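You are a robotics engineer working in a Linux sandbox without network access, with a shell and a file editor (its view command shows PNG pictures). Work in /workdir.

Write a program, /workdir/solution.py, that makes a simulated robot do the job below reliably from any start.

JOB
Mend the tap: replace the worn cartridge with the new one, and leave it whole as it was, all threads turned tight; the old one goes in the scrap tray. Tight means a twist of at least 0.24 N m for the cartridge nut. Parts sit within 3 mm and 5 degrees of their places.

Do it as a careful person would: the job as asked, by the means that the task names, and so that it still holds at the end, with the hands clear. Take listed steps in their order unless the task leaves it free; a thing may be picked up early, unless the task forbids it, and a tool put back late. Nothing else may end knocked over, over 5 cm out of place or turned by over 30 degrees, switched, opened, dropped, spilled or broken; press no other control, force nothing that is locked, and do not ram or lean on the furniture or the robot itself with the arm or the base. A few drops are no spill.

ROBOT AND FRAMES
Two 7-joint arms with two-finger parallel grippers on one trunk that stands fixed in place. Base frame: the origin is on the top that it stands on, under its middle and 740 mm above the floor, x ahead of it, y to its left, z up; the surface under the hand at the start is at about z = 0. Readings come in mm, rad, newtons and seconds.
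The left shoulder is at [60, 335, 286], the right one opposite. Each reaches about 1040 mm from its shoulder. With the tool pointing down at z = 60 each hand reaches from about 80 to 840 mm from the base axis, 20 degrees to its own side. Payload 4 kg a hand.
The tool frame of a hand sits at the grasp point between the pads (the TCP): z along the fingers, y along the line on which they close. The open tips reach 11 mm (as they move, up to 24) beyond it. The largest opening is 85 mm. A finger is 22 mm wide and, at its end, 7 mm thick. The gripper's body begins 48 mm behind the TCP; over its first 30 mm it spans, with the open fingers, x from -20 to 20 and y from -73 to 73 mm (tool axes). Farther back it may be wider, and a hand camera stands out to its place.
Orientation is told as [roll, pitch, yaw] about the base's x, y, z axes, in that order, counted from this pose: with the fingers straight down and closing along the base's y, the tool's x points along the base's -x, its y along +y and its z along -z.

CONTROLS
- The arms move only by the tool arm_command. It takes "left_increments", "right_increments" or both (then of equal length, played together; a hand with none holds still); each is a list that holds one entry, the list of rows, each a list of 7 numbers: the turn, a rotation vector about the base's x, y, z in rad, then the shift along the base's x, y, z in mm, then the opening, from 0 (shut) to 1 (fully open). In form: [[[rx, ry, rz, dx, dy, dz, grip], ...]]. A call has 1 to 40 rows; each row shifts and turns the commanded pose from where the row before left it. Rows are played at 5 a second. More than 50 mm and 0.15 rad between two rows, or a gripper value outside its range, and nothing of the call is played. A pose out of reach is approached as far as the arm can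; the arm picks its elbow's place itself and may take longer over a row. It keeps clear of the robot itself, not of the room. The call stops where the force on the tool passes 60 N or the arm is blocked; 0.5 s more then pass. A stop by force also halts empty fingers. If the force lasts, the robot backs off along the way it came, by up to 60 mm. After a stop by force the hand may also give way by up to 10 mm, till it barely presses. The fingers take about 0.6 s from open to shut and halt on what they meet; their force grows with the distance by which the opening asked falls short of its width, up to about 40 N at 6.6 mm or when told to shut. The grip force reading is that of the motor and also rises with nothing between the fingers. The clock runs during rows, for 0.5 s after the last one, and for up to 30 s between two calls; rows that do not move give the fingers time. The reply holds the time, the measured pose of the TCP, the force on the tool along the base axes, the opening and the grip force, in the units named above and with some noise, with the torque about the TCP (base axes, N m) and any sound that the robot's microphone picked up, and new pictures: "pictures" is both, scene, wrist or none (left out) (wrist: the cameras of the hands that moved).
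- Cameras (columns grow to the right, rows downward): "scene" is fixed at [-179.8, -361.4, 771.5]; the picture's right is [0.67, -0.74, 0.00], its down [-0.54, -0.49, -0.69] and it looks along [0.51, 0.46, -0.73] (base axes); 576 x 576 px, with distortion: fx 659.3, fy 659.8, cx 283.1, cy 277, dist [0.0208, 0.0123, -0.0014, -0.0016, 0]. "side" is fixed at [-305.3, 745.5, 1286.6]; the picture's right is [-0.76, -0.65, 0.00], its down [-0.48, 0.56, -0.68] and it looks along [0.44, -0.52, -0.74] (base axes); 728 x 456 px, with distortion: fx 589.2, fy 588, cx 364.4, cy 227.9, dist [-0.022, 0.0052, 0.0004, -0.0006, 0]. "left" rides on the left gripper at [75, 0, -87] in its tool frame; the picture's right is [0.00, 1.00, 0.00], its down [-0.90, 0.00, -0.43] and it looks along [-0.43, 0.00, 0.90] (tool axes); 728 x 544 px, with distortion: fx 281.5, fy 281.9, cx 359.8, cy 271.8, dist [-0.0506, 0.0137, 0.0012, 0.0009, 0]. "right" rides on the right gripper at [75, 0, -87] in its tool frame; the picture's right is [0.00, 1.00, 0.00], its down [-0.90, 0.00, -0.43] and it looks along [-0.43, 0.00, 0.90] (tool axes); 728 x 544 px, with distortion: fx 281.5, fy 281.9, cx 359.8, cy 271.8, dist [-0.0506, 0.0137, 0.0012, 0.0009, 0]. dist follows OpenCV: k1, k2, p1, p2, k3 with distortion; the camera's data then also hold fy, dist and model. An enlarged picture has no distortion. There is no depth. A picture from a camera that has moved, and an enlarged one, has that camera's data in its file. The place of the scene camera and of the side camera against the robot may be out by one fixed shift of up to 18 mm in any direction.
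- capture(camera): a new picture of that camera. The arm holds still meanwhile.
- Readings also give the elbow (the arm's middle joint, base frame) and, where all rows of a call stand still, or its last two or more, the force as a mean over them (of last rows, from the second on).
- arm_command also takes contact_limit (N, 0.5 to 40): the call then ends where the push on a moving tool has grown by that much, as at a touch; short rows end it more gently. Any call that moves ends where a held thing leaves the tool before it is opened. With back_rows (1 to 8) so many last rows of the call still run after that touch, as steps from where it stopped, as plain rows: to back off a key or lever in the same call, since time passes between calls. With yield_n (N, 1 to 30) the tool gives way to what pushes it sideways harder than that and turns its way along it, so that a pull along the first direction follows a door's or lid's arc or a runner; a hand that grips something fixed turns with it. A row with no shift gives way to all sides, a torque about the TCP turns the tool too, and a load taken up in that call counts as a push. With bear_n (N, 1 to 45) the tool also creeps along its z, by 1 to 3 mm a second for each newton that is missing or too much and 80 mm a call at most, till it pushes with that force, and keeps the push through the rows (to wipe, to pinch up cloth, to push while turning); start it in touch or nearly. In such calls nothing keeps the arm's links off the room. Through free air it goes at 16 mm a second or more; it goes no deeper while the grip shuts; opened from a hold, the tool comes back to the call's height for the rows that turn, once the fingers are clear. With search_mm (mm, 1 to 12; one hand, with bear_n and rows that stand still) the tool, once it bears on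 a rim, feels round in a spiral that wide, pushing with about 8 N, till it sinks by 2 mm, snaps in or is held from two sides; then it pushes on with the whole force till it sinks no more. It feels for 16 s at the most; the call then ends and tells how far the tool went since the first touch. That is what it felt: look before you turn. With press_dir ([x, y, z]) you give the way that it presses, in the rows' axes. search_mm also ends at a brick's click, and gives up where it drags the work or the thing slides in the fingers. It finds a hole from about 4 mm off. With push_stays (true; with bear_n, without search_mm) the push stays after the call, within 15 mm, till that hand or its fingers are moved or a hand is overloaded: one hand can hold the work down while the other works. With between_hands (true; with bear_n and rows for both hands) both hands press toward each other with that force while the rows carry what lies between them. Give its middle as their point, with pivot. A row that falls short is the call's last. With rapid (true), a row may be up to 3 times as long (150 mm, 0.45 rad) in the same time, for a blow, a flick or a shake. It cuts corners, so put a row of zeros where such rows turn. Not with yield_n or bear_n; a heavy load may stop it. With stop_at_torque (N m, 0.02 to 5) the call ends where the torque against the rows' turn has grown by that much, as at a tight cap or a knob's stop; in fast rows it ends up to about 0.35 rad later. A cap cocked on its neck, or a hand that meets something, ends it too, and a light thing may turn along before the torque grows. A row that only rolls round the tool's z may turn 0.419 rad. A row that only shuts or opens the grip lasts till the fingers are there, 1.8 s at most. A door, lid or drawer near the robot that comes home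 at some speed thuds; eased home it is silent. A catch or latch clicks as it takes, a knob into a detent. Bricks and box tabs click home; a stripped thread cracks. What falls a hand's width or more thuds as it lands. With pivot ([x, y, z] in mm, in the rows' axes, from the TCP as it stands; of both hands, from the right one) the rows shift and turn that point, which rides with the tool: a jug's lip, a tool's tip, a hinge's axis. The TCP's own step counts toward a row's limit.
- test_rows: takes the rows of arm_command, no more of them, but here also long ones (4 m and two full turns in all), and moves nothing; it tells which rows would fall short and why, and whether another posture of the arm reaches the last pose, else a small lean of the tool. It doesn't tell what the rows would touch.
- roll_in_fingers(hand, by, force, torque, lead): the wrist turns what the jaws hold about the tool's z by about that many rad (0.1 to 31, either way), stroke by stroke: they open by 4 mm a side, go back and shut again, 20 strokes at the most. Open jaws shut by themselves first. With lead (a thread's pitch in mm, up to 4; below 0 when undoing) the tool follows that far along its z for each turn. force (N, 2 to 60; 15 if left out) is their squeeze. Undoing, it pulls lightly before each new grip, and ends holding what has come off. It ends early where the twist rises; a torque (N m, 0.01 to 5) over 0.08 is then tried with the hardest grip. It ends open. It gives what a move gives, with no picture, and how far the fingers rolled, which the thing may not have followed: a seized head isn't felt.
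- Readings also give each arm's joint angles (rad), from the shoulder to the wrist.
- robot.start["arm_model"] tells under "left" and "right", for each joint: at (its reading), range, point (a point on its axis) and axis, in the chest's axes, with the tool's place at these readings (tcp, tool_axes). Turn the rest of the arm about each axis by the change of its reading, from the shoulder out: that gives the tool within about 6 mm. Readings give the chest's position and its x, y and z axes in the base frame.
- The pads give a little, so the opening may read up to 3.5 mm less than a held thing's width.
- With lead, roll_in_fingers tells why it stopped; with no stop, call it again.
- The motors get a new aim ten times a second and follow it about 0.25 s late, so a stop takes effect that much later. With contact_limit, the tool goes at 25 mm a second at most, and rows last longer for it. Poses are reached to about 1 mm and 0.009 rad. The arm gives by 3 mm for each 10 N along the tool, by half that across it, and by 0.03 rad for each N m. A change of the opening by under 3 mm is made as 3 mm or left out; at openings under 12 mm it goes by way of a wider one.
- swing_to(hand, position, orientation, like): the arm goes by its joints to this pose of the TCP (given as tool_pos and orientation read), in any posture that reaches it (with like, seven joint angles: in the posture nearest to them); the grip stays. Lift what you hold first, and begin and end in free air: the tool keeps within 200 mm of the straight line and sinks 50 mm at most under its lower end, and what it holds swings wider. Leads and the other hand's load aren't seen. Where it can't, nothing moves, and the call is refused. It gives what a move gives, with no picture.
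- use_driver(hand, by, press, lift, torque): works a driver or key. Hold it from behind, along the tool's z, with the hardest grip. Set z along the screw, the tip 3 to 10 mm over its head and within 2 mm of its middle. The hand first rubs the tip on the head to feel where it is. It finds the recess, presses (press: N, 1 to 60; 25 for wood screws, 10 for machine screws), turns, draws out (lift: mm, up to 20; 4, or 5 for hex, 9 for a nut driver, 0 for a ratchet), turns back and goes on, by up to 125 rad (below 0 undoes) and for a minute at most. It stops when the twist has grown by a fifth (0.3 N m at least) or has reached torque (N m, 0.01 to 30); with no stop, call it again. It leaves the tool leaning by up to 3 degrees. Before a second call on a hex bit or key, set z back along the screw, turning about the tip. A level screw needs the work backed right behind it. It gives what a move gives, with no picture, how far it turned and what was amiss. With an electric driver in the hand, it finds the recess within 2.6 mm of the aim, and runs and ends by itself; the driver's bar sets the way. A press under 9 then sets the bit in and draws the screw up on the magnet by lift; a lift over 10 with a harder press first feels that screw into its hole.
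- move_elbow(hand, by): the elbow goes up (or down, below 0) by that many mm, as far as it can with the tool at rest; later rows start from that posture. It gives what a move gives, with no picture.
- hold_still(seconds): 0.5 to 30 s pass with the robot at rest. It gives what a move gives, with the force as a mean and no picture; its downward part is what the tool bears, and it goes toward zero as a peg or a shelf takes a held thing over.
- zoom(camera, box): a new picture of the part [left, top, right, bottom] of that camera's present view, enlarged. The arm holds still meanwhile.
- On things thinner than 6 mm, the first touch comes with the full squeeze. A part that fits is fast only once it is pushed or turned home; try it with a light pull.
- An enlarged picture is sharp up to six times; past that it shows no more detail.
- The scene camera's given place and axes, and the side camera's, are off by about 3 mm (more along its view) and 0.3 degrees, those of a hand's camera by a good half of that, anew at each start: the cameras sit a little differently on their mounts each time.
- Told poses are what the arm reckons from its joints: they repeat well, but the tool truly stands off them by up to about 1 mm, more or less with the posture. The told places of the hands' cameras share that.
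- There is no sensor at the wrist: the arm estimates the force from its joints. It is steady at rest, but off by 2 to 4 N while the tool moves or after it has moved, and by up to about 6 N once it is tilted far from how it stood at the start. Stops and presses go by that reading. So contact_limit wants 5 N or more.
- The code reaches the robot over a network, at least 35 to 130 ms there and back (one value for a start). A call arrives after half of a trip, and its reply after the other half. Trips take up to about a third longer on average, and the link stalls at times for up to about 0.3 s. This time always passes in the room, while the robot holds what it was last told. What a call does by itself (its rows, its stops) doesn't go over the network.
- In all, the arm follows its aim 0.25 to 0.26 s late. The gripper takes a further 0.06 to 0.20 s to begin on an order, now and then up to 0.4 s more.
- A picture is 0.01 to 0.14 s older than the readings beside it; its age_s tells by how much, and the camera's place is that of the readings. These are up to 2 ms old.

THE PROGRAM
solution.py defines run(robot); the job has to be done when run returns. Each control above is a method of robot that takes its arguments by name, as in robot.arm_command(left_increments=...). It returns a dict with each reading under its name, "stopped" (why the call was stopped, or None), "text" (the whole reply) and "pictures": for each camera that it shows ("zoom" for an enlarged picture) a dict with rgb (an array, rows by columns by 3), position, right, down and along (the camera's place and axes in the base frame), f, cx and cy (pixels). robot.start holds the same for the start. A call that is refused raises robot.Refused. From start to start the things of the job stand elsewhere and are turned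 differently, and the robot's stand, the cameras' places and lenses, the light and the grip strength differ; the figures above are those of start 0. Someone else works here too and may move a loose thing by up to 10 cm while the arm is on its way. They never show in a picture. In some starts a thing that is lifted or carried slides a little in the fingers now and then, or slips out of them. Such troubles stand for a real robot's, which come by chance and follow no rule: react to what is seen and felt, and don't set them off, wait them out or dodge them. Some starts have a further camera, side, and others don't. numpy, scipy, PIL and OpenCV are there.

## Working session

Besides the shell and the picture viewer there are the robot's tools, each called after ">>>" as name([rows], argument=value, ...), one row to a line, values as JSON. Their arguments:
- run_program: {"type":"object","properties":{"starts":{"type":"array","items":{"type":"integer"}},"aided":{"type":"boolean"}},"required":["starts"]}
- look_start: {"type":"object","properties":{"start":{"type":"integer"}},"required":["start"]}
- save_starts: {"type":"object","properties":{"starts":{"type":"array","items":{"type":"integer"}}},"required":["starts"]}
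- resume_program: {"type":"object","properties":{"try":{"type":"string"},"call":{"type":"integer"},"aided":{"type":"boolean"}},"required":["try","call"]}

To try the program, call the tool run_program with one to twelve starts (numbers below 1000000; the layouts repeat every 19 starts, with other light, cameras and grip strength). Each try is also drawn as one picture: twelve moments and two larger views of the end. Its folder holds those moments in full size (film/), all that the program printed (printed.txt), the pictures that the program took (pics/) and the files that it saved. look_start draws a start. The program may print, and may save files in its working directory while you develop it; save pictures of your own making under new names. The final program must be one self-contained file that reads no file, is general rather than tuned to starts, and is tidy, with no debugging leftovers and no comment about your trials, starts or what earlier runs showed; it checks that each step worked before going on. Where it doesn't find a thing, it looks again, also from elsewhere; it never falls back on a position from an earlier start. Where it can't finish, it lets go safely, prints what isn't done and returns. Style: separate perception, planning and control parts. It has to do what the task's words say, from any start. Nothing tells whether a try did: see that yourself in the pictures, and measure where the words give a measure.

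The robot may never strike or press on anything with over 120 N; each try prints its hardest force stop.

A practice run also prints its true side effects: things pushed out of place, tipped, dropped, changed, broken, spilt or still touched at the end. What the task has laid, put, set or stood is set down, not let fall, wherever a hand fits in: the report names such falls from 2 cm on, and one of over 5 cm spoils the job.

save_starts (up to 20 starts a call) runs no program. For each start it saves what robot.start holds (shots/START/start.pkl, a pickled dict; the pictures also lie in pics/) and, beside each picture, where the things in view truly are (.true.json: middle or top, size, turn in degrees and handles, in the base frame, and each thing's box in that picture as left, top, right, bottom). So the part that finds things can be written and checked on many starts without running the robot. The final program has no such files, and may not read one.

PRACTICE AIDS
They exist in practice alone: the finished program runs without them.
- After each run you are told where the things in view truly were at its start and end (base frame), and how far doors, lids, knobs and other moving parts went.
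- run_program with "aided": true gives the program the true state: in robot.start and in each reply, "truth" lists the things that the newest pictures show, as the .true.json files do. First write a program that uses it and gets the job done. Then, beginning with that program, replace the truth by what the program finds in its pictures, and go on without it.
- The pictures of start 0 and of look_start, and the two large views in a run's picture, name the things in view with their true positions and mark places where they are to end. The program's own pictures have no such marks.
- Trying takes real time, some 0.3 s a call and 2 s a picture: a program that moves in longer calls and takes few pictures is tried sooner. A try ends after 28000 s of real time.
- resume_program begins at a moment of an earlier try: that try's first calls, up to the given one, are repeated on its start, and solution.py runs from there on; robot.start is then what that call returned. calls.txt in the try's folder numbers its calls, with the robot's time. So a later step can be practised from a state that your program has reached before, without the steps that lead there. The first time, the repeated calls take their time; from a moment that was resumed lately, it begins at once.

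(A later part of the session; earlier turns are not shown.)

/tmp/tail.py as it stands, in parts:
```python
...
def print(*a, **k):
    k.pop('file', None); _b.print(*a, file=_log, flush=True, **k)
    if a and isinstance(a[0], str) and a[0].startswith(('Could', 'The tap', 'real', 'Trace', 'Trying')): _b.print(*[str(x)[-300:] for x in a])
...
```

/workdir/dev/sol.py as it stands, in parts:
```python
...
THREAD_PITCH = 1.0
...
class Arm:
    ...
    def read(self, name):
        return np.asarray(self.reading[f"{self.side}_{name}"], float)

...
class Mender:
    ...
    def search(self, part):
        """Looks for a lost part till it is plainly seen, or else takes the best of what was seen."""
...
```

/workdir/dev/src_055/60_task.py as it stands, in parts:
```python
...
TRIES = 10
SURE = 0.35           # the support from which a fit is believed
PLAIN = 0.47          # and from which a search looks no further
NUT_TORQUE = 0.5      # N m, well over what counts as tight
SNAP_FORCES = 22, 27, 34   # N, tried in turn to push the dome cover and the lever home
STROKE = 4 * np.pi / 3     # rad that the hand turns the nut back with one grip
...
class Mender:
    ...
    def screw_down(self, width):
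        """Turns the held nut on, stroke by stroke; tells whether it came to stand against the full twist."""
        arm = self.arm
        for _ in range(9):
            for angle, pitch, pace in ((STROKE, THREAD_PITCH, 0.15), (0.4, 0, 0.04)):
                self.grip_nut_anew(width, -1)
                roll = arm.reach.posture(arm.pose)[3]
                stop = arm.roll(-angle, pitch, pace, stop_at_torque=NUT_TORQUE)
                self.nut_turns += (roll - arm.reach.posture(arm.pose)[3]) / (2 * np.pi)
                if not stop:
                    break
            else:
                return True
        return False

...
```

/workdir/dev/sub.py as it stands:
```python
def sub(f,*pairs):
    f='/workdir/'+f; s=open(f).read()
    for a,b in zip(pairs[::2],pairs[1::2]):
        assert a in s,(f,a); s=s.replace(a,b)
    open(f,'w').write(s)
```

```bash
cd /workdir && cp solution.py dev/final_055.py; for r in 053_start109 053_start111; do grep -B4 "== step 6" runs/$r/log.txt | sed 's/q\[[^]]*\]//' | cut -c1-170; done
cat > solution.py <<'E'
import numpy as np
def run(robot):
    s = robot.start
    side = min(("left", "right"), key=lambda k: s[k + "_tool_pos"][2])
    def show(tag, r):
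        print(tag, "yaw %.3f" % r[side + "_orientation"][2], "Mz %.2f" % r[side + "_moment"][2], "w %.1f" % r[side + "_gripper_width"])
    def rows(a, n, g=0.0):
        return robot.arm_command(**{side + "_increments": [[[0, 0, a, 0, 0, 0, g]] * n]})
    show("at the stop", s)
    show("open", rows(0, 4, 0.6))
    show("shut", rows(0, 6))
    for k in range(10):
        show("undo %d" % k, rows(0.012, 1))
    for k in range(6):
        show("undo+ %d" % k, rows(0.03, 2))
E
```

```text
    t419 r arm_ {} (353.73 -183.29 151.06|y-32.0 t0.5) w33.9 F[3.3 1.7 1.2]   
    t421 r arm_ {'stop_at_torque': 0.5} (353.80 -183.37 151.06|y-43.1 t0.5) w33.9 F[ 0.8  0.5 -1.5]  stopped in row 7 (right hand): the torque grew by the amount asked; t
    t422 r arm_ {} (353.79 -183.37 150.96|y-42.2 t0.5) w50.4 F[ 0.2 -1.2 -1.3]   
    t424 r arm_ {} (353.49 -183.77 211.36|y-42.2 t0.4) w50.1 F[ 0.5 -1.  -0.3]   
== step 6 done (screw the nut tight) call 278 t=424
    t388 l arm_ {} (319.36 19.06 155.29|y-137.6 t0.0) w34.0 F[-2.7  0.6  5.8]   
    t389 l arm_ {'stop_at_torque': 0.5} (319.47 19.24 155.28|y-138.8 t0.2) w34.0 F[ 1.6 -0.1  0.6]  stopped in row 2 (left hand): the torque grew by the amount asked; the
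    t390 l arm_ {} (319.47 19.15 155.28|y-138.3 t0.2) w50.0 F[1.2 0.  0.4]   
    t392 l arm_ {} (319.57 19.05 215.58|y-138.3 t0.2) w50.0 F[-0.4 -0.3 -0.5]   
== step 6 done (screw the nut tight) call 268 t=392
```

View /workdir/runs/056_start124/film.png

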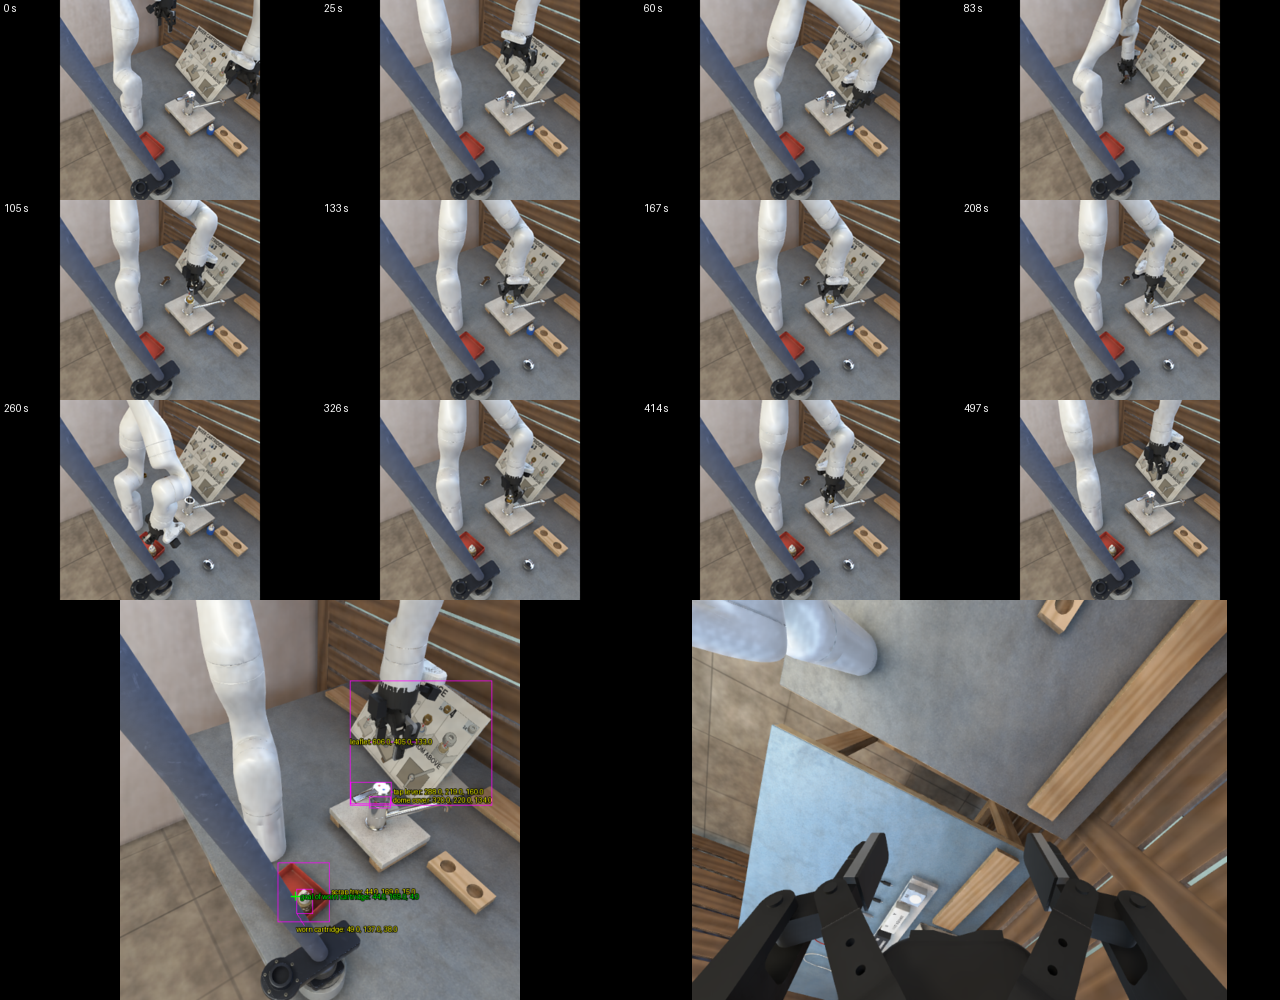

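>>> resume_program(try="runs/053_start109", call=276)

```text
start 109: the program ran to its end; ended at 438 s after 18 calls; force stops 0; side effects: tp nut is still touched; picture: runs/057_start109/film.png
truly, at the start (base frame, mm): new cartridge middle [465.0, -266.0, 34.0], turned 57.0 degrees; dome cover middle [354.0, -184.0, 134.0], turned -45.0 degrees; tap lever middle [331.0, -206.0, 160.0], turned -45.0 degrees; scrap top [241.0, -477.0, 4.0], turned -41.0 degrees; leaflet middle [413.0, 130.0, 133.0], turned -49.0 degrees; scrap tray middle [241.0, -477.0, 15.0], turned -41.0 degrees
truly, at the end (base frame, mm): new cartridge middle [354.0, -183.0, 121.0], turned -43.0 degrees; cartridge nut middle [354.0, -184.0, 130.0], turned -45.0 degrees; dome cover middle [594.0, -524.0, 9.0], turned -90.0 degrees; tap lever middle [423.0, -443.0, 16.0], turned -90.0 degrees; worn cartridge middle [264.0, -495.0, 38.0], turned -174.0 degrees; scrap top [241.0, -477.0, 4.0], turned -41.0 degrees; leaflet middle [413.0, 130.0, 133.0], turned -49.0 degrees; scrap tray middle [241.0, -477.0, 15.0], turned -41.0 degrees
at the stop yaw -0.753 Mz -0.21 w 33.9
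open yaw -0.735 Mz -0.10 w 51.3
shut yaw -0.738 Mz -0.40 w 33.9
undo 0 yaw -0.736 Mz -0.38 w 33.9
undo 1 yaw -0.729 Mz -0.93 w 33.9
undo 2 yaw -0.719 Mz -0.64 w 34.5
undo 3 yaw -0.709 Mz -0.93 w 34.5
undo 4 yaw -0.696 Mz -0.92 w 34.5
undo 5 yaw -0.684 Mz -0.83 w 34.5
undo 6 yaw -0.670 Mz -0.35 w 34.5
undo 7 yaw -0.658 Mz -0.62 w 34.5
undo 8 yaw -0.646 Mz -0.19 w 34.5
undo 9 yaw -0.630 Mz -0.14 w 34.5
undo+ 0 yaw -0.569 Mz -0.43 w 34.5
undo+ 1 yaw -0.504 Mz -0.27 w 34.5
undo+ 2 yaw -0.442 Mz -0.40 w 34.5
undo+ 3 yaw -0.379 Mz -0.21 w 33.9
undo+ 4 yaw -0.319 Mz -0.23 w 33.9
undo+ 5 yaw -0.257 Mz -0.03 w 33.9
```

>>> resume_program(try="runs/053_start111", call=266)

```text
start 111: the program ran to its end; ended at 406 s after 18 calls; force stops 0; side effects: tp nut is still touched; picture: runs/058_start111/film.png
truly, at the start (base frame, mm): new cartridge middle [318.0, -118.0, 34.0], turned 51.0 degrees; dome cover middle [320.0, 20.0, 134.0], turned -90.0 degrees; tap lever middle [289.0, 20.0, 160.0], turned -90.0 degrees; scrap top [89.0, -145.0, 4.0], turned -90.0 degrees; leaflet middle [615.0, 228.0, 133.0], turned -101.0 degrees
truly, at the end (base frame, mm): new cartridge middle [320.0, 20.0, 121.0], turned -91.0 degrees; cartridge nut middle [320.0, 20.0, 130.0], turned -81.0 degrees; dome cover middle [439.0, 440.0, 9.0], turned -31.0 degrees; tap lever middle [388.0, 280.0, 16.0], turned -90.0 degrees; worn cartridge middle [88.0, -146.0, 38.0], turned -137.0 degrees; scrap top [89.0, -145.0, 4.0], turned -90.0 degrees; scrap tray middle [89.0, -145.0, 15.0], turned -90.0 degrees; leaflet middle [615.0, 228.0, 133.0], turned -101.0 degrees
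at the stop yaw -2.422 Mz -0.30 w 34.0
open yaw -2.414 Mz 0.04 w 50.7
shut yaw -2.417 Mz -0.12 w 34.0
undo 0 yaw -2.414 Mz -0.27 w 34.0
undo 1 yaw -2.405 Mz -0.47 w 34.0
undo 2 yaw -2.389 Mz -0.36 w 34.0
undo 3 yaw -2.381 Mz -0.35 w 34.0
undo 4 yaw -2.368 Mz -0.36 w 34.0
undo 5 yaw -2.349 Mz -0.21 w 34.0
undo 6 yaw -2.341 Mz -0.26 w 34.0
undo 7 yaw -2.329 Mz -0.29 w 34.0
undo 8 yaw -2.314 Mz -0.34 w 34.0
undo 9 yaw -2.304 Mz -0.27 w 34.0
undo+ 0 yaw -2.241 Mz -0.02 w 34.0
undo+ 1 yaw -2.175 Mz -0.07 w 34.0
undo+ 2 yaw -2.114 Mz -0.03 w 34.0
undo+ 3 yaw -2.054 Mz -0.07 w 34.0
undo+ 4 yaw -1.995 Mz -0.09 w 34.0
undo+ 5 yaw -1.936 Mz -0.04 w 34.0
```

```bash
cd /workdir && cp dev/final_055.py solution.py; ls runs | head -40; grep -il "torque\|moment\|twist\|crack" runs/00*/printed.txt runs/01*/printed.txt | head -20; grep -l "crack" runs/*/printed.txt runs/*/log.txt 2>/dev/null; ls dev
```

```text
029_start11
029_start14
029_start15
029_start18
029_start19
029_start20
029_start22
029_start23
029_start26
029_start27
029_start28
029_start31
030_start15
030_start19
030_start24
030_start26
030_start27
030_start28
031_start38
031_start39
031_start40
031_start41
031_start42
031_start44
031_start48
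032_start39
032_start41
032_start45
032_start46
032_start50
032_start51
032_start52
035_start50
035_start53
035_start54
035_start55
035_start56
035_start57
035_start58
036_start59
cal.py
final_055.py
lib0.py
mc.py
mcd.py
meas.py
none.py
replay.py
res.sh
show.sh
skew.py
slides.py
sol.py
src_028
src_031
src_033
src_040
src_049
src_052
src_055
srch.py
state.py
sub.py
tail.py
tools.py
troubles.py
truth.pygrep: runs/00*/printed.txt: No such file or directory
grep: runs/01*/printed.txt: No such file or directory
```

```bash
cd /workdir && python3 - <<'E'
import glob,re
for d in sorted(glob.glob('runs/05[0-3]*')):
    try: L=open(d+'/log.txt').read().split('\n')
    except: continue
    idx=[i for i,l in enumerate(L) if 'stop_at_torque' in l]
    s=''
    for i in idx:
        y=lambda l: float(re.search(r'\|y([-\d.]+)',l)[1])
        m=re.search(r'stopped in row (\d+)',L[i])
        s+=' %.1f(%s)'%((y(L[i-1])-y(L[i]))%360, m[1] if m else '-')
    print(d[5:],s)
E
```

```text
050_start87  240.1(-) 239.8(-) 240.1(-) 239.9(-) 144.6(18) 1.2(3)
050_start88  240.1(-) 239.8(-) 240.2(-) 240.0(-) 181.3(23) 1.0(2)
050_start89  239.7(-) 239.8(-) 239.9(-) 239.5(-) 152.9(19) 1.3(3)
050_start90 
050_start91  240.0(-) 239.8(-) 240.2(-) 240.2(-) 154.2(19) 4.9(4)
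050_start92  239.7(-) 240.0(-) 240.1(-) 239.7(-) 138.9(17) 3.8(3)
050_start93  239.8(-) 240.2(-) 239.6(-) 82.6(11) 22.7(-) 239.7(-) 31.3(5) 3.7(3)
051_start71  240.2(-) 239.8(-) 240.1(-) 240.0(-) 146.7(19) 1.3(3)
051_start90  240.3(-) 240.1(-) 239.9(-) 239.6(-) 138.6(17) 1.3(3)
051_start94  240.3(-) 239.8(-) 240.4(-) 240.4(-) 142.3(18) 2.1(3)
051_start95  239.8(-) 239.6(-) 240.0(-) 240.0(-) 142.1(18) 1.7(3)
051_start96  239.9(-) 239.7(-) 240.1(-) 240.1(-) 137.8(17) 4.5(3)
051_start97  239.8(-) 240.3(-) 240.2(-) 240.0(-) 139.0(17) 1.3(2)
051_start98  239.8(-) 239.8(-) 239.8(-) 239.7(-) 136.3(17) 1.7(3)
052_start100  240.1(-) 240.1(-) 240.4(-) 239.8(-) 138.2(17) 4.1(3)
052_start101  239.7(-) 239.9(-) 240.0(-) 240.1(-) 138.2(17) 2.7(3)
052_start102  239.9(-) 239.6(-) 240.0(-) 239.6(-) 132.8(17) 4.3(3)
052_start103  240.1(-) 240.3(-) 240.1(-) 240.3(-) 127.7(16) 8.0(5)
052_start104  239.9(-) 240.2(-) 240.1(-) 240.0(-) 140.7(18) 0.9(2)
052_start105  240.1(-) 240.1(-) 240.0(-) 239.8(-) 144.1(18) 0.8(2)
052_start99  240.1(-) 240.0(-) 240.3(-) 239.8(-) 131.5(16) 9.5(6)
053_start106  239.9(-) 239.9(-) 240.3(-) 239.9(-) 152.8(19) 1.3(3)
053_start107  239.9(-) 239.9(-) 239.9(-) 239.8(-) 144.6(18) 1.1(2)
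053_start108  240.2(-) 240.4(-) 239.9(-) 240.1(-) 144.5(18) 1.0(2)
053_start109  239.9(-) 240.0(-) 240.2(-) 239.9(-) 136.6(17) 11.1(7)
053_start110  239.8(-) 239.7(-) 240.2(-) 240.5(-) 145.6(18) 1.6(3)
053_start111  239.6(-) 239.7(-) 240.0(-) 239.8(-) 139.0(17) 1.2(2)
053_start112  239.8(-) 239.8(-) 239.8(-) 240.2(-) 137.8(18) 1.3(3)
```

```bash
cd /workdir && cat > solution.py <<'E'
import numpy as np, re
def run(robot):
    s = robot.start
    side = min(("left", "right"), key=lambda k: s[k + "_tool_pos"][2])
    y0 = s[side + "_orientation"][2]; cmd = [0.0]
    def rows(a, n, g=0.0):
        cmd[0] += a * n
        return robot.arm_command(**{side + "_increments": [[[0, 0, a, 0, 0, 0, g]] * n]})
    def show(tag, r):
        ms = [r[side + "_moment"][2]] + [robot.hold_still(seconds=0.5)[side + "_moment"][2] for _ in range(2)]
        y = r[side + "_orientation"][2] - y0
        print(tag, "cmd %.3f yaw %.3f lag %.3f" % (cmd[0], y, y - cmd[0]), "Mz", np.round(ms, 2), "w %.1f" % r[side + "_gripper_width"], re.findall(r"heard.*", r["text"]), r["stopped"] or "")
    show("stop", s)
    show("undo", rows(0.05, 8))
    for k in range(8):
        show("a%d" % k, rows(-0.025, 2))
    for k in range(24):
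        show("b%d" % k, rows(-0.025, 2))
E
```

```text
(no output)
```

>>> resume_program(try="runs/053_start111", call=266)

```text
start 111: the program ran to its end; ended at 494 s after 101 calls; force stops 0; side effects: tp nut is still touched; picture: runs/059_start111/film.png
truly, at the start (base frame, mm): new cartridge middle [318.0, -118.0, 34.0], turned 51.0 degrees; dome cover middle [320.0, 20.0, 134.0], turned -90.0 degrees; tap lever middle [289.0, 20.0, 160.0], turned -90.0 degrees; scrap top [89.0, -145.0, 4.0], turned -90.0 degrees; leaflet middle [615.0, 228.0, 133.0], turned -101.0 degrees
truly, at the end (base frame, mm): new cartridge middle [320.0, 20.0, 121.0], turned -92.0 degrees; cartridge nut middle [320.0, 20.0, 130.0], turned -129.0 degrees; dome cover middle [439.0, 440.0, 9.0], turned -31.0 degrees; tap lever middle [388.0, 280.0, 16.0], turned -90.0 degrees; worn cartridge middle [88.0, -146.0, 38.0], turned -137.0 degrees; scrap top [89.0, -145.0, 4.0], turned -90.0 degrees; scrap tray middle [89.0, -145.0, 15.0], turned -90.0 degrees; leaflet middle [615.0, 228.0, 133.0], turned -101.0 degrees
stop cmd 0.000 yaw 0.000 lag 0.000 Mz [-0.3  -0.23 -0.06] w 34.0 [] stopped in row 2 (left hand): the torque grew by the amount asked; the commanded pose is now the measured one
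undo cmd 0.400 yaw 0.408 lag 0.008 Mz [0.   0.07 0.05] w 34.0 [] 
a0 cmd 0.350 yaw 0.366 lag 0.016 Mz [0.18 0.11 0.11] w 34.0 [] 
a1 cmd 0.300 yaw 0.315 lag 0.015 Mz [0.25 0.22 0.22] w 34.0 [] 
a2 cmd 0.250 yaw 0.261 lag 0.011 Mz [0.33 0.12 0.13] w 34.0 [] 
a3 cmd 0.200 yaw 0.218 lag 0.018 Mz [0.32 0.16 0.07] w 34.0 [] 
a4 cmd 0.150 yaw 0.169 lag 0.019 Mz [0.29 0.31 0.12] w 34.0 [] 
a5 cmd 0.100 yaw 0.120 lag 0.020 Mz [0.38 0.33 0.23] w 34.0 [] 
a6 cmd 0.050 yaw 0.067 lag 0.017 Mz [0.59 0.35 0.28] w 34.0 [] 
a7 cmd 0.000 yaw 0.026 lag 0.026 Mz [0.68 0.56 0.53] w 34.0 [] 
b0 cmd -0.050 yaw -0.023 lag 0.027 Mz [0.76 0.36 0.62] w 34.0 [] 
b1 cmd -0.100 yaw -0.075 lag 0.025 Mz [0.8  0.74 0.47] w 34.4 [] 
b2 cmd -0.150 yaw -0.121 lag 0.029 Mz [0.73 0.92 0.87] w 34.4 [] 
b3 cmd -0.200 yaw -0.161 lag 0.039 Mz [0.96 0.97 0.54] w 34.4 [] 
b4 cmd -0.250 yaw -0.210 lag 0.040 Mz [1.22 0.83 1.12] w 34.4 [] 
b5 cmd -0.300 yaw -0.257 lag 0.043 Mz [1.18 1.02 0.75] w 34.4 [] 
b6 cmd -0.350 yaw -0.306 lag 0.044 Mz [1.33 1.28 0.79] w 34.4 [] 
b7 cmd -0.400 yaw -0.353 lag 0.047 Mz [1.22 1.35 0.77] w 35.1 [] 
b8 cmd -0.450 yaw -0.409 lag 0.041 Mz [1.2  0.68 0.85] w 35.9 [] 
b9 cmd -0.500 yaw -0.458 lag 0.042 Mz [1.21 1.18 0.99] w 36.3 [] 
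b10 cmd -0.550 yaw -0.505 lag 0.045 Mz [1.11 0.75 1.02] w 37.4 [] 
b11 cmd -0.600 yaw -0.559 lag 0.041 Mz [1.17 0.72 0.73] w 37.7 [] 
b12 cmd -0.650 yaw -0.617 lag 0.033 Mz [1.07 0.99 0.53] w 38.1 [] 
b13 cmd -0.700 yaw -0.667 lag 0.033 Mz [1.02 0.73 0.86] w 38.5 [] 
b14 cmd -0.750 yaw 5.562 lag 6.312 Mz [0.73 0.5  0.69] w 38.5 [] 
b15 cmd -0.800 yaw 5.516 lag 6.316 Mz [0.96 0.55 0.56] w 38.9 [] 
b16 cmd -0.850 yaw 5.459 lag 6.309 Mz [0.86 0.64 0.3 ] w 38.9 [] 
b17 cmd -0.900 yaw 5.391 lag 6.291 Mz [0.17 0.17 0.17] w 35.9 [] 
b18 cmd -0.950 yaw 5.344 lag 6.294 Mz [0.24 0.23 0.25] w 34.4 [] 
b19 cmd -1.000 yaw 5.293 lag 6.293 Mz [0.32 0.31 0.31] w 33.7 [] 
b20 cmd -1.050 yaw 5.248 lag 6.298 Mz [0.39 0.43 0.43] w 32.9 [] 
b21 cmd -1.100 yaw 5.202 lag 6.302 Mz [0.48 0.49 0.49] w 31.8 [] 
b22 cmd -1.150 yaw 5.152 lag 6.302 Mz [0.48 0.52 0.42] w 31.1 [] 
b23 cmd -1.200 yaw 5.103 lag 6.303 Mz [0.63 0.61 0.6 ] w 30.7 []
```

>>> resume_program(try="runs/053_start109", call=276)

```text
start 109: the program ran to its end; ended at 528 s after 101 calls; force stops 0; side effects: tp nut is still touched; picture: runs/060_start109/film.png
truly, at the start (base frame, mm): new cartridge middle [465.0, -266.0, 34.0], turned 57.0 degrees; dome cover middle [354.0, -184.0, 134.0], turned -45.0 degrees; tap lever middle [331.0, -206.0, 160.0], turned -45.0 degrees; scrap top [241.0, -477.0, 4.0], turned -41.0 degrees; leaflet middle [413.0, 130.0, 133.0], turned -49.0 degrees; scrap tray middle [241.0, -477.0, 15.0], turned -41.0 degrees
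truly, at the end (base frame, mm): new cartridge middle [354.0, -183.0, 121.0], turned -43.0 degrees; cartridge nut middle [354.0, -184.0, 130.0], turned -78.0 degrees; dome cover middle [594.0, -524.0, 9.0], turned -90.0 degrees; tap lever middle [423.0, -443.0, 16.0], turned -90.0 degrees; worn cartridge middle [264.0, -495.0, 38.0], turned -174.0 degrees; scrap top [241.0, -477.0, 4.0], turned -41.0 degrees; leaflet middle [413.0, 130.0, 133.0], turned -49.0 degrees; scrap tray middle [241.0, -477.0, 15.0], turned -41.0 degrees
stop cmd 0.000 yaw 0.000 lag 0.000 Mz [-0.21 -0.39 -0.34] w 33.9 [] stopped in row 7 (right hand): the torque grew by the amount asked; the commanded pose is now the measured one
undo cmd 0.400 yaw 0.413 lag 0.013 Mz [-0.22 -0.13 -0.19] w 33.9 [] 
a0 cmd 0.350 yaw 0.374 lag 0.024 Mz [-0.26 -0.04 -0.18] w 33.9 [] 
a1 cmd 0.300 yaw 0.324 lag 0.024 Mz [0.16 0.17 0.17] w 33.9 [] 
a2 cmd 0.250 yaw 0.276 lag 0.026 Mz [0.36 0.25 0.18] w 33.9 [] 
a3 cmd 0.200 yaw 0.226 lag 0.026 Mz [ 0.27  0.23 -0.08] w 33.9 [] 
a4 cmd 0.150 yaw 0.179 lag 0.029 Mz [0.31 0.2  0.45] w 33.9 [] 
a5 cmd 0.100 yaw 0.132 lag 0.032 Mz [0.39 0.28 0.42] w 33.9 [] 
a6 cmd 0.050 yaw 0.088 lag 0.038 Mz [0.63 0.67 0.6 ] w 33.9 [] 
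a7 cmd 0.000 yaw 0.041 lag 0.041 Mz [0.7  0.38 0.48] w 34.5 [] 
b0 cmd -0.050 yaw -0.010 lag 0.040 Mz [0.92 0.65 0.49] w 34.5 [] 
b1 cmd -0.100 yaw -0.057 lag 0.043 Mz [0.97 0.68 0.67] w 34.5 [] 
b2 cmd -0.150 yaw -0.102 lag 0.048 Mz [1.02 0.62 0.72] w 35.1 [] 
b3 cmd -0.200 yaw -0.156 lag 0.044 Mz [1.05 0.66 0.87] w 36.0 [] 
b4 cmd -0.250 yaw -0.212 lag 0.038 Mz [0.7  0.32 0.17] w 36.3 [] 
b5 cmd -0.300 yaw -0.256 lag 0.044 Mz [0.88 0.42 0.63] w 37.2 [] 
b6 cmd -0.350 yaw -0.306 lag 0.044 Mz [0.8  0.52 0.44] w 37.5 [] 
b7 cmd -0.400 yaw -0.362 lag 0.038 Mz [0.71 0.49 0.51] w 38.1 [] 
b8 cmd -0.450 yaw -0.409 lag 0.041 Mz [0.62 0.56 0.14] w 38.4 [] 
b9 cmd -0.500 yaw -0.464 lag 0.036 Mz [0.48 0.06 0.26] w 38.7 [] 
b10 cmd -0.550 yaw -0.514 lag 0.036 Mz [0.44 0.06 0.2 ] w 38.7 [] 
b11 cmd -0.600 yaw -0.563 lag 0.037 Mz [ 0.3   0.21 -0.23] w 39.3 [] 
b12 cmd -0.650 yaw -0.617 lag 0.033 Mz [0.39 0.39 0.06] w 39.3 [] 
b13 cmd -0.700 yaw -0.673 lag 0.027 Mz [ 0.13  0.08 -0.05] w 39.3 [] 
b14 cmd -0.750 yaw -0.727 lag 0.023 Mz [ 0.06 -0.33 -0.32] w 38.7 [] 
b15 cmd -0.800 yaw -0.772 lag 0.028 Mz [ 0.04 -0.16 -0.39] w 38.7 [] 
b16 cmd -0.850 yaw -0.827 lag 0.023 Mz [ 0.03 -0.23 -0.31] w 38.4 [] 
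b17 cmd -0.900 yaw -0.881 lag 0.019 Mz [-0.15 -0.31 -0.53] w 38.1 [] 
b18 cmd -0.950 yaw -0.931 lag 0.019 Mz [-0.1  -0.41 -0.52] w 37.2 [] 
b19 cmd -1.000 yaw -0.985 lag 0.015 Mz [-0.15 -0.45 -0.4 ] w 36.3 [] 
b20 cmd -1.050 yaw -1.038 lag 0.012 Mz [-0.3  -0.49 -0.71] w 35.7 [] 
b21 cmd -1.100 yaw -1.087 lag 0.013 Mz [-0.46 -0.74 -0.78] w 34.8 [] 
b22 cmd -1.150 yaw -1.118 lag 0.032 Mz [0.35 0.38 0.06] w 33.9 [] 
b23 cmd -1.200 yaw -1.146 lag 0.054 Mz [1.   0.63 0.25] w 34.5 []
```

```bash
cd /workdir && python3 - <<'E'
import sys; sys.path.insert(0,'dev')
from sub import sub
sub('src/60_task.py',
'''NUT_TORQUE = 0.5      # N m, well over what counts as tight
''','''NUT_TORQUES = 0.5, 0.65    # N m that end a fast and a slow stroke, well over what counts as tight
''',
'''            for angle, pitch, pace in ((STROKE, THREAD_PITCH, 0.15), (0.4, 0, 0.04)):
''','''            for angle, pitch, pace, torque in zip((STROKE, 0.4), (THREAD_PITCH, 0), (0.15, 0.04), NUT_TORQUES):
''',
'''stop_at_torque=NUT_TORQUE)''','''stop_at_torque=torque)''',
'''SURE = 0.35           # the support''','''SURE = 0.35                # the support''',
'''PLAIN = 0.47          # and from''','''PLAIN = 0.47               # and from''')
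E
./build.sh; grep -n "NUT_TORQUE" solution.py
```

```text
1724:NUT_TORQUES = 0.5, 0.65    # N m that end a fast and a slow stroke, well over what counts as tight
2120:            for angle, pitch, pace, torque in zip((STROKE, 0.4), (THREAD_PITCH, 0), (0.15, 0.04), NUT_TORQUES):
```

>>> run_program(starts=[127,128,129,130,131,132,133])

```text
start 127: the program ran to its end; ended at 476 s after 325 calls; force stops 0; side effects: none; picture: runs/061_start127/film.png
truly, at the start (base frame, mm): new cartridge middle [448.0, -128.0, 34.0], turned 133.0 degrees; dome cover middle [320.0, 120.0, 134.0], turned -90.0 degrees; tap lever middle [289.0, 120.0, 160.0], turned -90.0 degrees; scrap top [171.0, -95.0, 4.0], turned -68.0 degrees; scrap tray middle [171.0, -95.0, 15.0], turned -68.0 degrees; leaflet middle [578.0, 324.0, 133.0], turned -81.0 degrees
truly, at the end (base frame, mm): new cartridge middle [320.0, 120.0, 121.0], turned -88.0 degrees; cartridge nut middle [320.0, 120.0, 130.0], turned -115.0 degrees; dome cover middle [320.0, 120.0, 134.0], turned -91.0 degrees; tap lever middle [289.0, 120.0, 160.0], turned -90.0 degrees; worn cartridge middle [170.0, -94.0, 38.0], turned -112.0 degrees; scrap top [171.0, -95.0, 4.0], turned -68.0 degrees; leaflet middle [578.0, 324.0, 133.0], turned -81.0 degrees; scrap tray middle [171.0, -95.0, 15.0], turned -68.0 degrees
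The tap is mended.
real 669s cpu 28s calls 239 mem 455 MB

start 128: the program ran to its end; ended at 653 s after 423 calls; force stops 0; side effects: none; picture: runs/061_start128/film.png
truly, at the start (base frame, mm): new cartridge middle [465.0, -266.0, 34.0], turned 57.0 degrees; dome cover middle [354.0, -184.0, 134.0], turned -45.0 degrees; tap lever middle [331.0, -206.0, 160.0], turned -45.0 degrees; scrap top [241.0, -477.0, 4.0], turned -41.0 degrees; leaflet middle [413.0, 130.0, 133.0], turned -49.0 degrees; scrap tray middle [241.0, -477.0, 15.0], turned -41.0 degrees
truly, at the end (base frame, mm): new cartridge middle [354.0, -184.0, 121.0], turned -42.0 degrees; dome cover middle [354.0, -184.0, 134.0], turned -39.0 degrees; tap lever middle [331.0, -206.0, 160.0], turned -46.0 degrees; worn cartridge middle [263.0, -497.0, 38.0], turned -175.0 degrees; scrap top [241.0, -477.0, 4.0], turned -41.0 degrees; leaflet middle [413.0, 130.0, 133.0], turned -49.0 degrees; scrap tray middle [241.0, -477.0, 15.0], turned -41.0 degrees
Trying again: the cartridge nut has slipped out of the fingers.
Trying again: the cartridge nut has slipped out of the fingers.
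The tap is mended.
real 945s cpu 42s calls 275 mem 478 MB

start 129: the program ran to its end; ended at 486 s after 329 calls; force stops 0; side effects: none; picture: runs/061_start129/film.png
truly, at the start (base frame, mm): new cartridge middle [230.0, -42.0, 34.0], turned 134.0 degrees; dome cover middle [320.0, 120.0, 134.0], turned -90.0 degrees; tap lever middle [289.0, 120.0, 160.0], turned -90.0 degrees; scrap top [112.0, -113.0, 4.0], turned -75.0 degrees; leaflet middle [581.0, 312.0, 133.0], turned -93.0 degrees; scrap tray middle [112.0, -113.0, 15.0], turned -75.0 degrees
truly, at the end (base frame, mm): new cartridge middle [320.0, 120.0, 121.0], turned -88.0 degrees; cartridge nut middle [320.0, 120.0, 130.0], turned -130.0 degrees; dome cover middle [320.0, 120.0, 134.0], turned -90.0 degrees; tap lever middle [289.0, 121.0, 160.0], turned -92.0 degrees; worn cartridge middle [115.0, -115.0, 38.0], turned -117.0 degrees; scrap top [112.0, -113.0, 4.0], turned -75.0 degrees; leaflet middle [581.0, 312.0, 133.0], turned -93.0 degrees; scrap tray middle [112.0, -113.0, 15.0], turned -75.0 degrees
The tap is mended.
real 695s cpu 27s calls 244 mem 454 MB

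start 130: the program ran to its end; ended at 575 s after 374 calls; force stops 0; side effects: none; picture: runs/061_start130/film.png
truly, at the start (base frame, mm): new cartridge middle [318.0, -118.0, 34.0], turned 51.0 degrees; dome cover middle [320.0, 20.0, 134.0], turned -90.0 degrees; tap lever middle [289.0, 20.0, 160.0], turned -90.0 degrees; scrap top [89.0, -145.0, 4.0], turned -90.0 degrees; leaflet middle [615.0, 228.0, 133.0], turned -101.0 degrees; pine offcut middle [660.0, -340.0, 10.0], turned -91.0 degrees
truly, at the end (base frame, mm): new cartridge middle [320.0, 20.0, 121.0], turned -91.0 degrees; cartridge nut middle [320.0, 20.0, 130.0], turned -112.0 degrees; dome cover middle [320.0, 20.0, 134.0], turned 54.0 degrees; tap lever middle [289.0, 20.0, 160.0], turned -90.0 degrees; worn cartridge middle [89.0, -144.0, 38.0], turned -137.0 degrees; scrap top [89.0, -145.0, 4.0], turned -90.0 degrees; scrap tray middle [89.0, -145.0, 15.0], turned -90.0 degrees; leaflet middle [615.0, 228.0, 133.0], turned -101.0 degrees
Trying again: the fingers did not close on the dome cover as they should.
The tap is mended.
real 802s cpu 33s calls 266 mem 453 MB

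start 131: the program ran to its end; ended at 723 s after 514 calls; force stops 0; side effects: none; picture: runs/061_start131/film.png
truly, at the start (base frame, mm): new cartridge middle [441.0, -120.0, 34.0], turned -93.0 degrees; dome cover middle [320.0, -80.0, 134.0], turned -90.0 degrees; tap lever middle [289.0, -80.0, 160.0], turned -90.0 degrees; scrap top [181.0, -165.0, 4.0], turned -88.0 degrees; leaflet middle [616.0, 118.0, 133.0], turned -84.0 degrees; scrap tray middle [181.0, -165.0, 15.0], turned -88.0 degrees
truly, at the end (base frame, mm): new cartridge middle [161.0, -3.0, 34.0], turned -60.0 degrees; cartridge nut middle [441.0, 78.0, 8.0], turned -60.0 degrees; dome cover middle [422.0, 339.0, 9.0], turned -31.0 degrees; tap lever middle [374.0, 173.0, 16.0], turned -120.0 degrees; worn cartridge middle [181.0, -169.0, 38.0], turned -90.0 degrees; scrap top [181.0, -165.0, 4.0], turned -88.0 degrees; scrap tray middle [181.0, -165.0, 15.0], turned -88.0 degrees
Trying again: the new cartridge is not where it was.
Trying again: the new cartridge is not in its seat.
Trying again: the new cartridge is not in its seat.
Trying again: the new cartridge is not in its seat.
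Trying again: the new cartridge is not in its seat.
Trying again: the new cartridge is not in its seat.
Trying again: the new cartridge stopped 28.3 mm short of its seat.
Could not set it aside: the new cartridge has slipped out of the fingers.
Trying again: the new cartridge stopped 27.2 mm short of its seat.
Trying again: the new cartridge stopped 27.2 mm short of its seat.
Could not put in the new cartridge: it did not work in 10 tries.
real 1006s cpu 60s calls 358 mem 480 MB

start 132: the program ran to its end; ended at 524 s after 335 calls; force stops 0; side effects: none; picture: runs/061_start132/film.png
truly, at the start (base frame, mm): new cartridge middle [327.0, -347.0, 34.0], turned 169.0 degrees; dome cover middle [354.0, -184.0, 134.0], turned -45.0 degrees; tap lever middle [331.0, -206.0, 160.0], turned -45.0 degrees; scrap top [238.0, -447.0, 4.0], turned -6.0 degrees; leaflet middle [382.0, 136.0, 133.0], turned -35.0 degrees; scrap tray middle [238.0, -447.0, 15.0], turned -6.0 degrees
truly, at the end (base frame, mm): new cartridge middle [353.0, -184.0, 121.0], turned -43.0 degrees; dome cover middle [354.0, -184.0, 134.0], turned -45.0 degrees; tap lever middle [332.0, -206.0, 160.0], turned -45.0 degrees; worn cartridge middle [236.0, -446.0, 38.0], turned -95.0 degrees; scrap top [238.0, -447.0, 4.0], turned -6.0 degrees; leaflet middle [382.0, 136.0, 133.0], turned -35.0 degrees; scrap tray middle [238.0, -447.0, 15.0], turned -6.0 degrees
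The tap is mended.
real 734s cpu 31s calls 248 mem 454 MB

start 133: the program ran to its end; ended at 645 s after 388 calls; force stops 0; side effects: none; picture: runs/061_start133/film.png
truly, at the start (base frame, mm): new cartridge middle [424.0, -115.0, 34.0], turned 140.0 degrees; dome cover middle [320.0, 20.0, 134.0], turned -90.0 degrees; tap lever middle [289.0, 20.0, 160.0], turned -90.0 degrees; scrap top [146.0, -55.0, 4.0], turned -48.0 degrees; leaflet middle [658.0, 216.0, 133.0], turned -86.0 degrees
truly, at the end (base frame, mm): new cartridge middle [321.0, 20.0, 121.0], turned -90.0 degrees; cartridge nut middle [320.0, 20.0, 130.0], turned -54.0 degrees; dome cover middle [320.0, 20.0, 134.0], turned -91.0 degrees; tap lever middle [289.0, 21.0, 160.0], turned -91.0 degrees; worn cartridge middle [147.0, -57.0, 38.0], turned -95.0 degrees; scrap top [146.0, -55.0, 4.0], turned -48.0 degrees; scrap tray middle [146.0, -55.0, 15.0], turned -48.0 degrees; leaflet middle [658.0, 216.0, 133.0], turned -86.0 degrees
Trying again: the lever has slipped out of the fingers.
Trying again: the cartridge nut has slipped out of the fingers.
Trying again: the worn cartridge has slipped out of the fingers.
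The tap is mended.
real 970s cpu 174s calls 272 mem 457 MB
```

```bash
cd /workdir; ls runs/061_start131; cat runs/061_start131/printed.txt | head -80; wc -l src/*
```

```text
calls.txt
f01.pkl
f01_anyhow_NEW.jpg
f02.pkl
f02_standing_LEVER.jpg
f03.pkl
f03_held_LEVER.jpg
f04.pkl
f04_held_LEVER.jpg
f05.pkl
f05_held_LEVER.jpg
f06.pkl
f06_standing_LEVER.jpg
f07.pkl
f07_standing_DOME.jpg
f08.pkl
f08_held_DOME.jpg
f09.pkl
f09_held_DOME.jpg
f10.pkl
f10_held_DOME.jpg
f11.pkl
f11_standing_DOME.jpg
f12.pkl
f12_standing_NUT.jpg
f13.pkl
f13_held_NUT.jpg
f14.pkl
f14_held_NUT.jpg
f15.pkl
f15_held_NUT.jpg
f16.pkl
f16_held_NUT.jpg
f17.pkl
f17_standing_NUT.jpg
f18.pkl
f18_standing_WORN.jpg
f19.pkl
f19_held_WORN.jpg
f20.pkl
f20_held_WORN.jpg
f21.pkl
f21_held_WORN.jpg
f22.pkl
f22_held_WORN.jpg
f23.pkl
f23_standing_WORN.jpg
f24.pkl
f24_standing_NEW.jpg
f25.pkl
f25_anyhow_NEW.jpg
f26.pkl
f26_anyhow_NEW.jpg
f27.pkl
f27_near_NEW.jpg
f28.pkl
f28_held_NEW.jpg
f29.pkl
f29_held_NEW.jpg
f30.pkl
f30_held_NEW.jpg
f31.pkl
f31_standing_NEW.jpg
f32.pkl
f32_standing_NEW.jpg
f33.pkl
f33_held_NEW.jpg
f34.pkl
f34_held_NEW.jpg
f35.pkl
f35_held_NEW.jpg
f36.pkl
f36_held_NEW.jpg
f37.pkl
f37_near_NEW.jpg
f38.pkl
f38_near_NEW.jpg
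f39.pkl
f39_held_NEW.jpg
f40.pkl
f40_held_NEW.jpg
f41.pkl
f41_held_NEW.jpg
f42.pkl
f42_near_NEW.jpg
f43.pkl
f43_near_NEW.jpg
f44.pkl
f44_held_NEW.jpg
f45.pkl
f45_held_NEW.jpg
f46.pkl
f46_near_NEW.jpg
f47.pkl
f47_near_NEW.jpg
f48.pkl
f48_held_NEW.jpg
f49.pkl
f49_held_NEW.jpg
f50.pkl
f50_held_NEW.jpg
f51.pkl
f51_near_NEW.jpg
f52.pkl
f52_near_NEW.jpg
f53.pkl
f53_held_NEW.jpg
f54.pkl
f54_held_NEW.jpg
f55.pkl
f55_held_NEW.jpg
f56.pkl
f56_near_NEW.jpg
f57.pkl
f57_near_NEW.jpg
f58.pkl
f58_held_NEW.jpg
f59.pkl
f59_held_NEW.jpg
f60.pkl
f60_held_NEW.jpg
f61.pkl
f61_held_NEW.jpg
f62.pkl
f62_held_NEW.jpg
f63.pkl
f63_held_NEW.jpg
f64.pkl
f64_anyhow_NEW.jpg
f65.pkl
f65_standing_NEW.jpg
f66.pkl
f66_held_NEW.jpg
f67.pkl
f67_held_NEW.jpg
f68.pkl
f68_held_NEW.jpg
f69.pkl
f69_held_NEW.jpg
f70.pkl
f70_held_NEW.jpg
f71.pkl
f71_held_NEW.jpg
f72.pkl
f72_held_NEW.jpg
f73.pkl
f73_standing_NEW.jpg
f74.pkl
f74_standing_NEW.jpg
f75.pkl
f75_held_NEW.jpg
f76.pkl
f76_held_NEW.jpg
f77.pkl
f77_held_NEW.jpg
f78.pkl
f78_held_NEW.jpg
f79.pkl
f79_held_NEW.jpg
f80.pkl
f80_held_NEW.jpg
f81.pkl
f81_held_NEW.jpg
f82.pkl
f82_standing_NEW.jpg
film
film.png
log.txt
map.png
pics
printed.txt
solution.py
state0.pkl
state1.pkl
state2.pkl
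state3.pkl
state4.pkl
Trying again: the new cartridge is not where it was.
Trying again: the new cartridge is not in its seat.
Trying again: the new cartridge is not in its seat.
Trying again: the new cartridge is not in its seat.
Trying again: the new cartridge is not in its seat.
Trying again: the new cartridge is not in its seat.
Trying again: the new cartridge stopped 28.3 mm short of its seat.
Could not set it aside: the new cartridge has slipped out of the fingers.
Trying again: the new cartridge stopped 27.2 mm short of its seat.
Trying again: the new cartridge stopped 27.2 mm short of its seat.
Could not put in the new cartridge: it did not work in 10 tries.
real 1006s cpu 60s calls 358 mem 480 MB
    16 src/00_head.py
   285 src/10_geometry.py
   105 src/15_things.py
   186 src/20_view.py
   218 src/25_fit.py
   220 src/30_find.py
   519 src/40_plan.py
   167 src/50_control.py
   682 src/60_task.py
  2398 total
```

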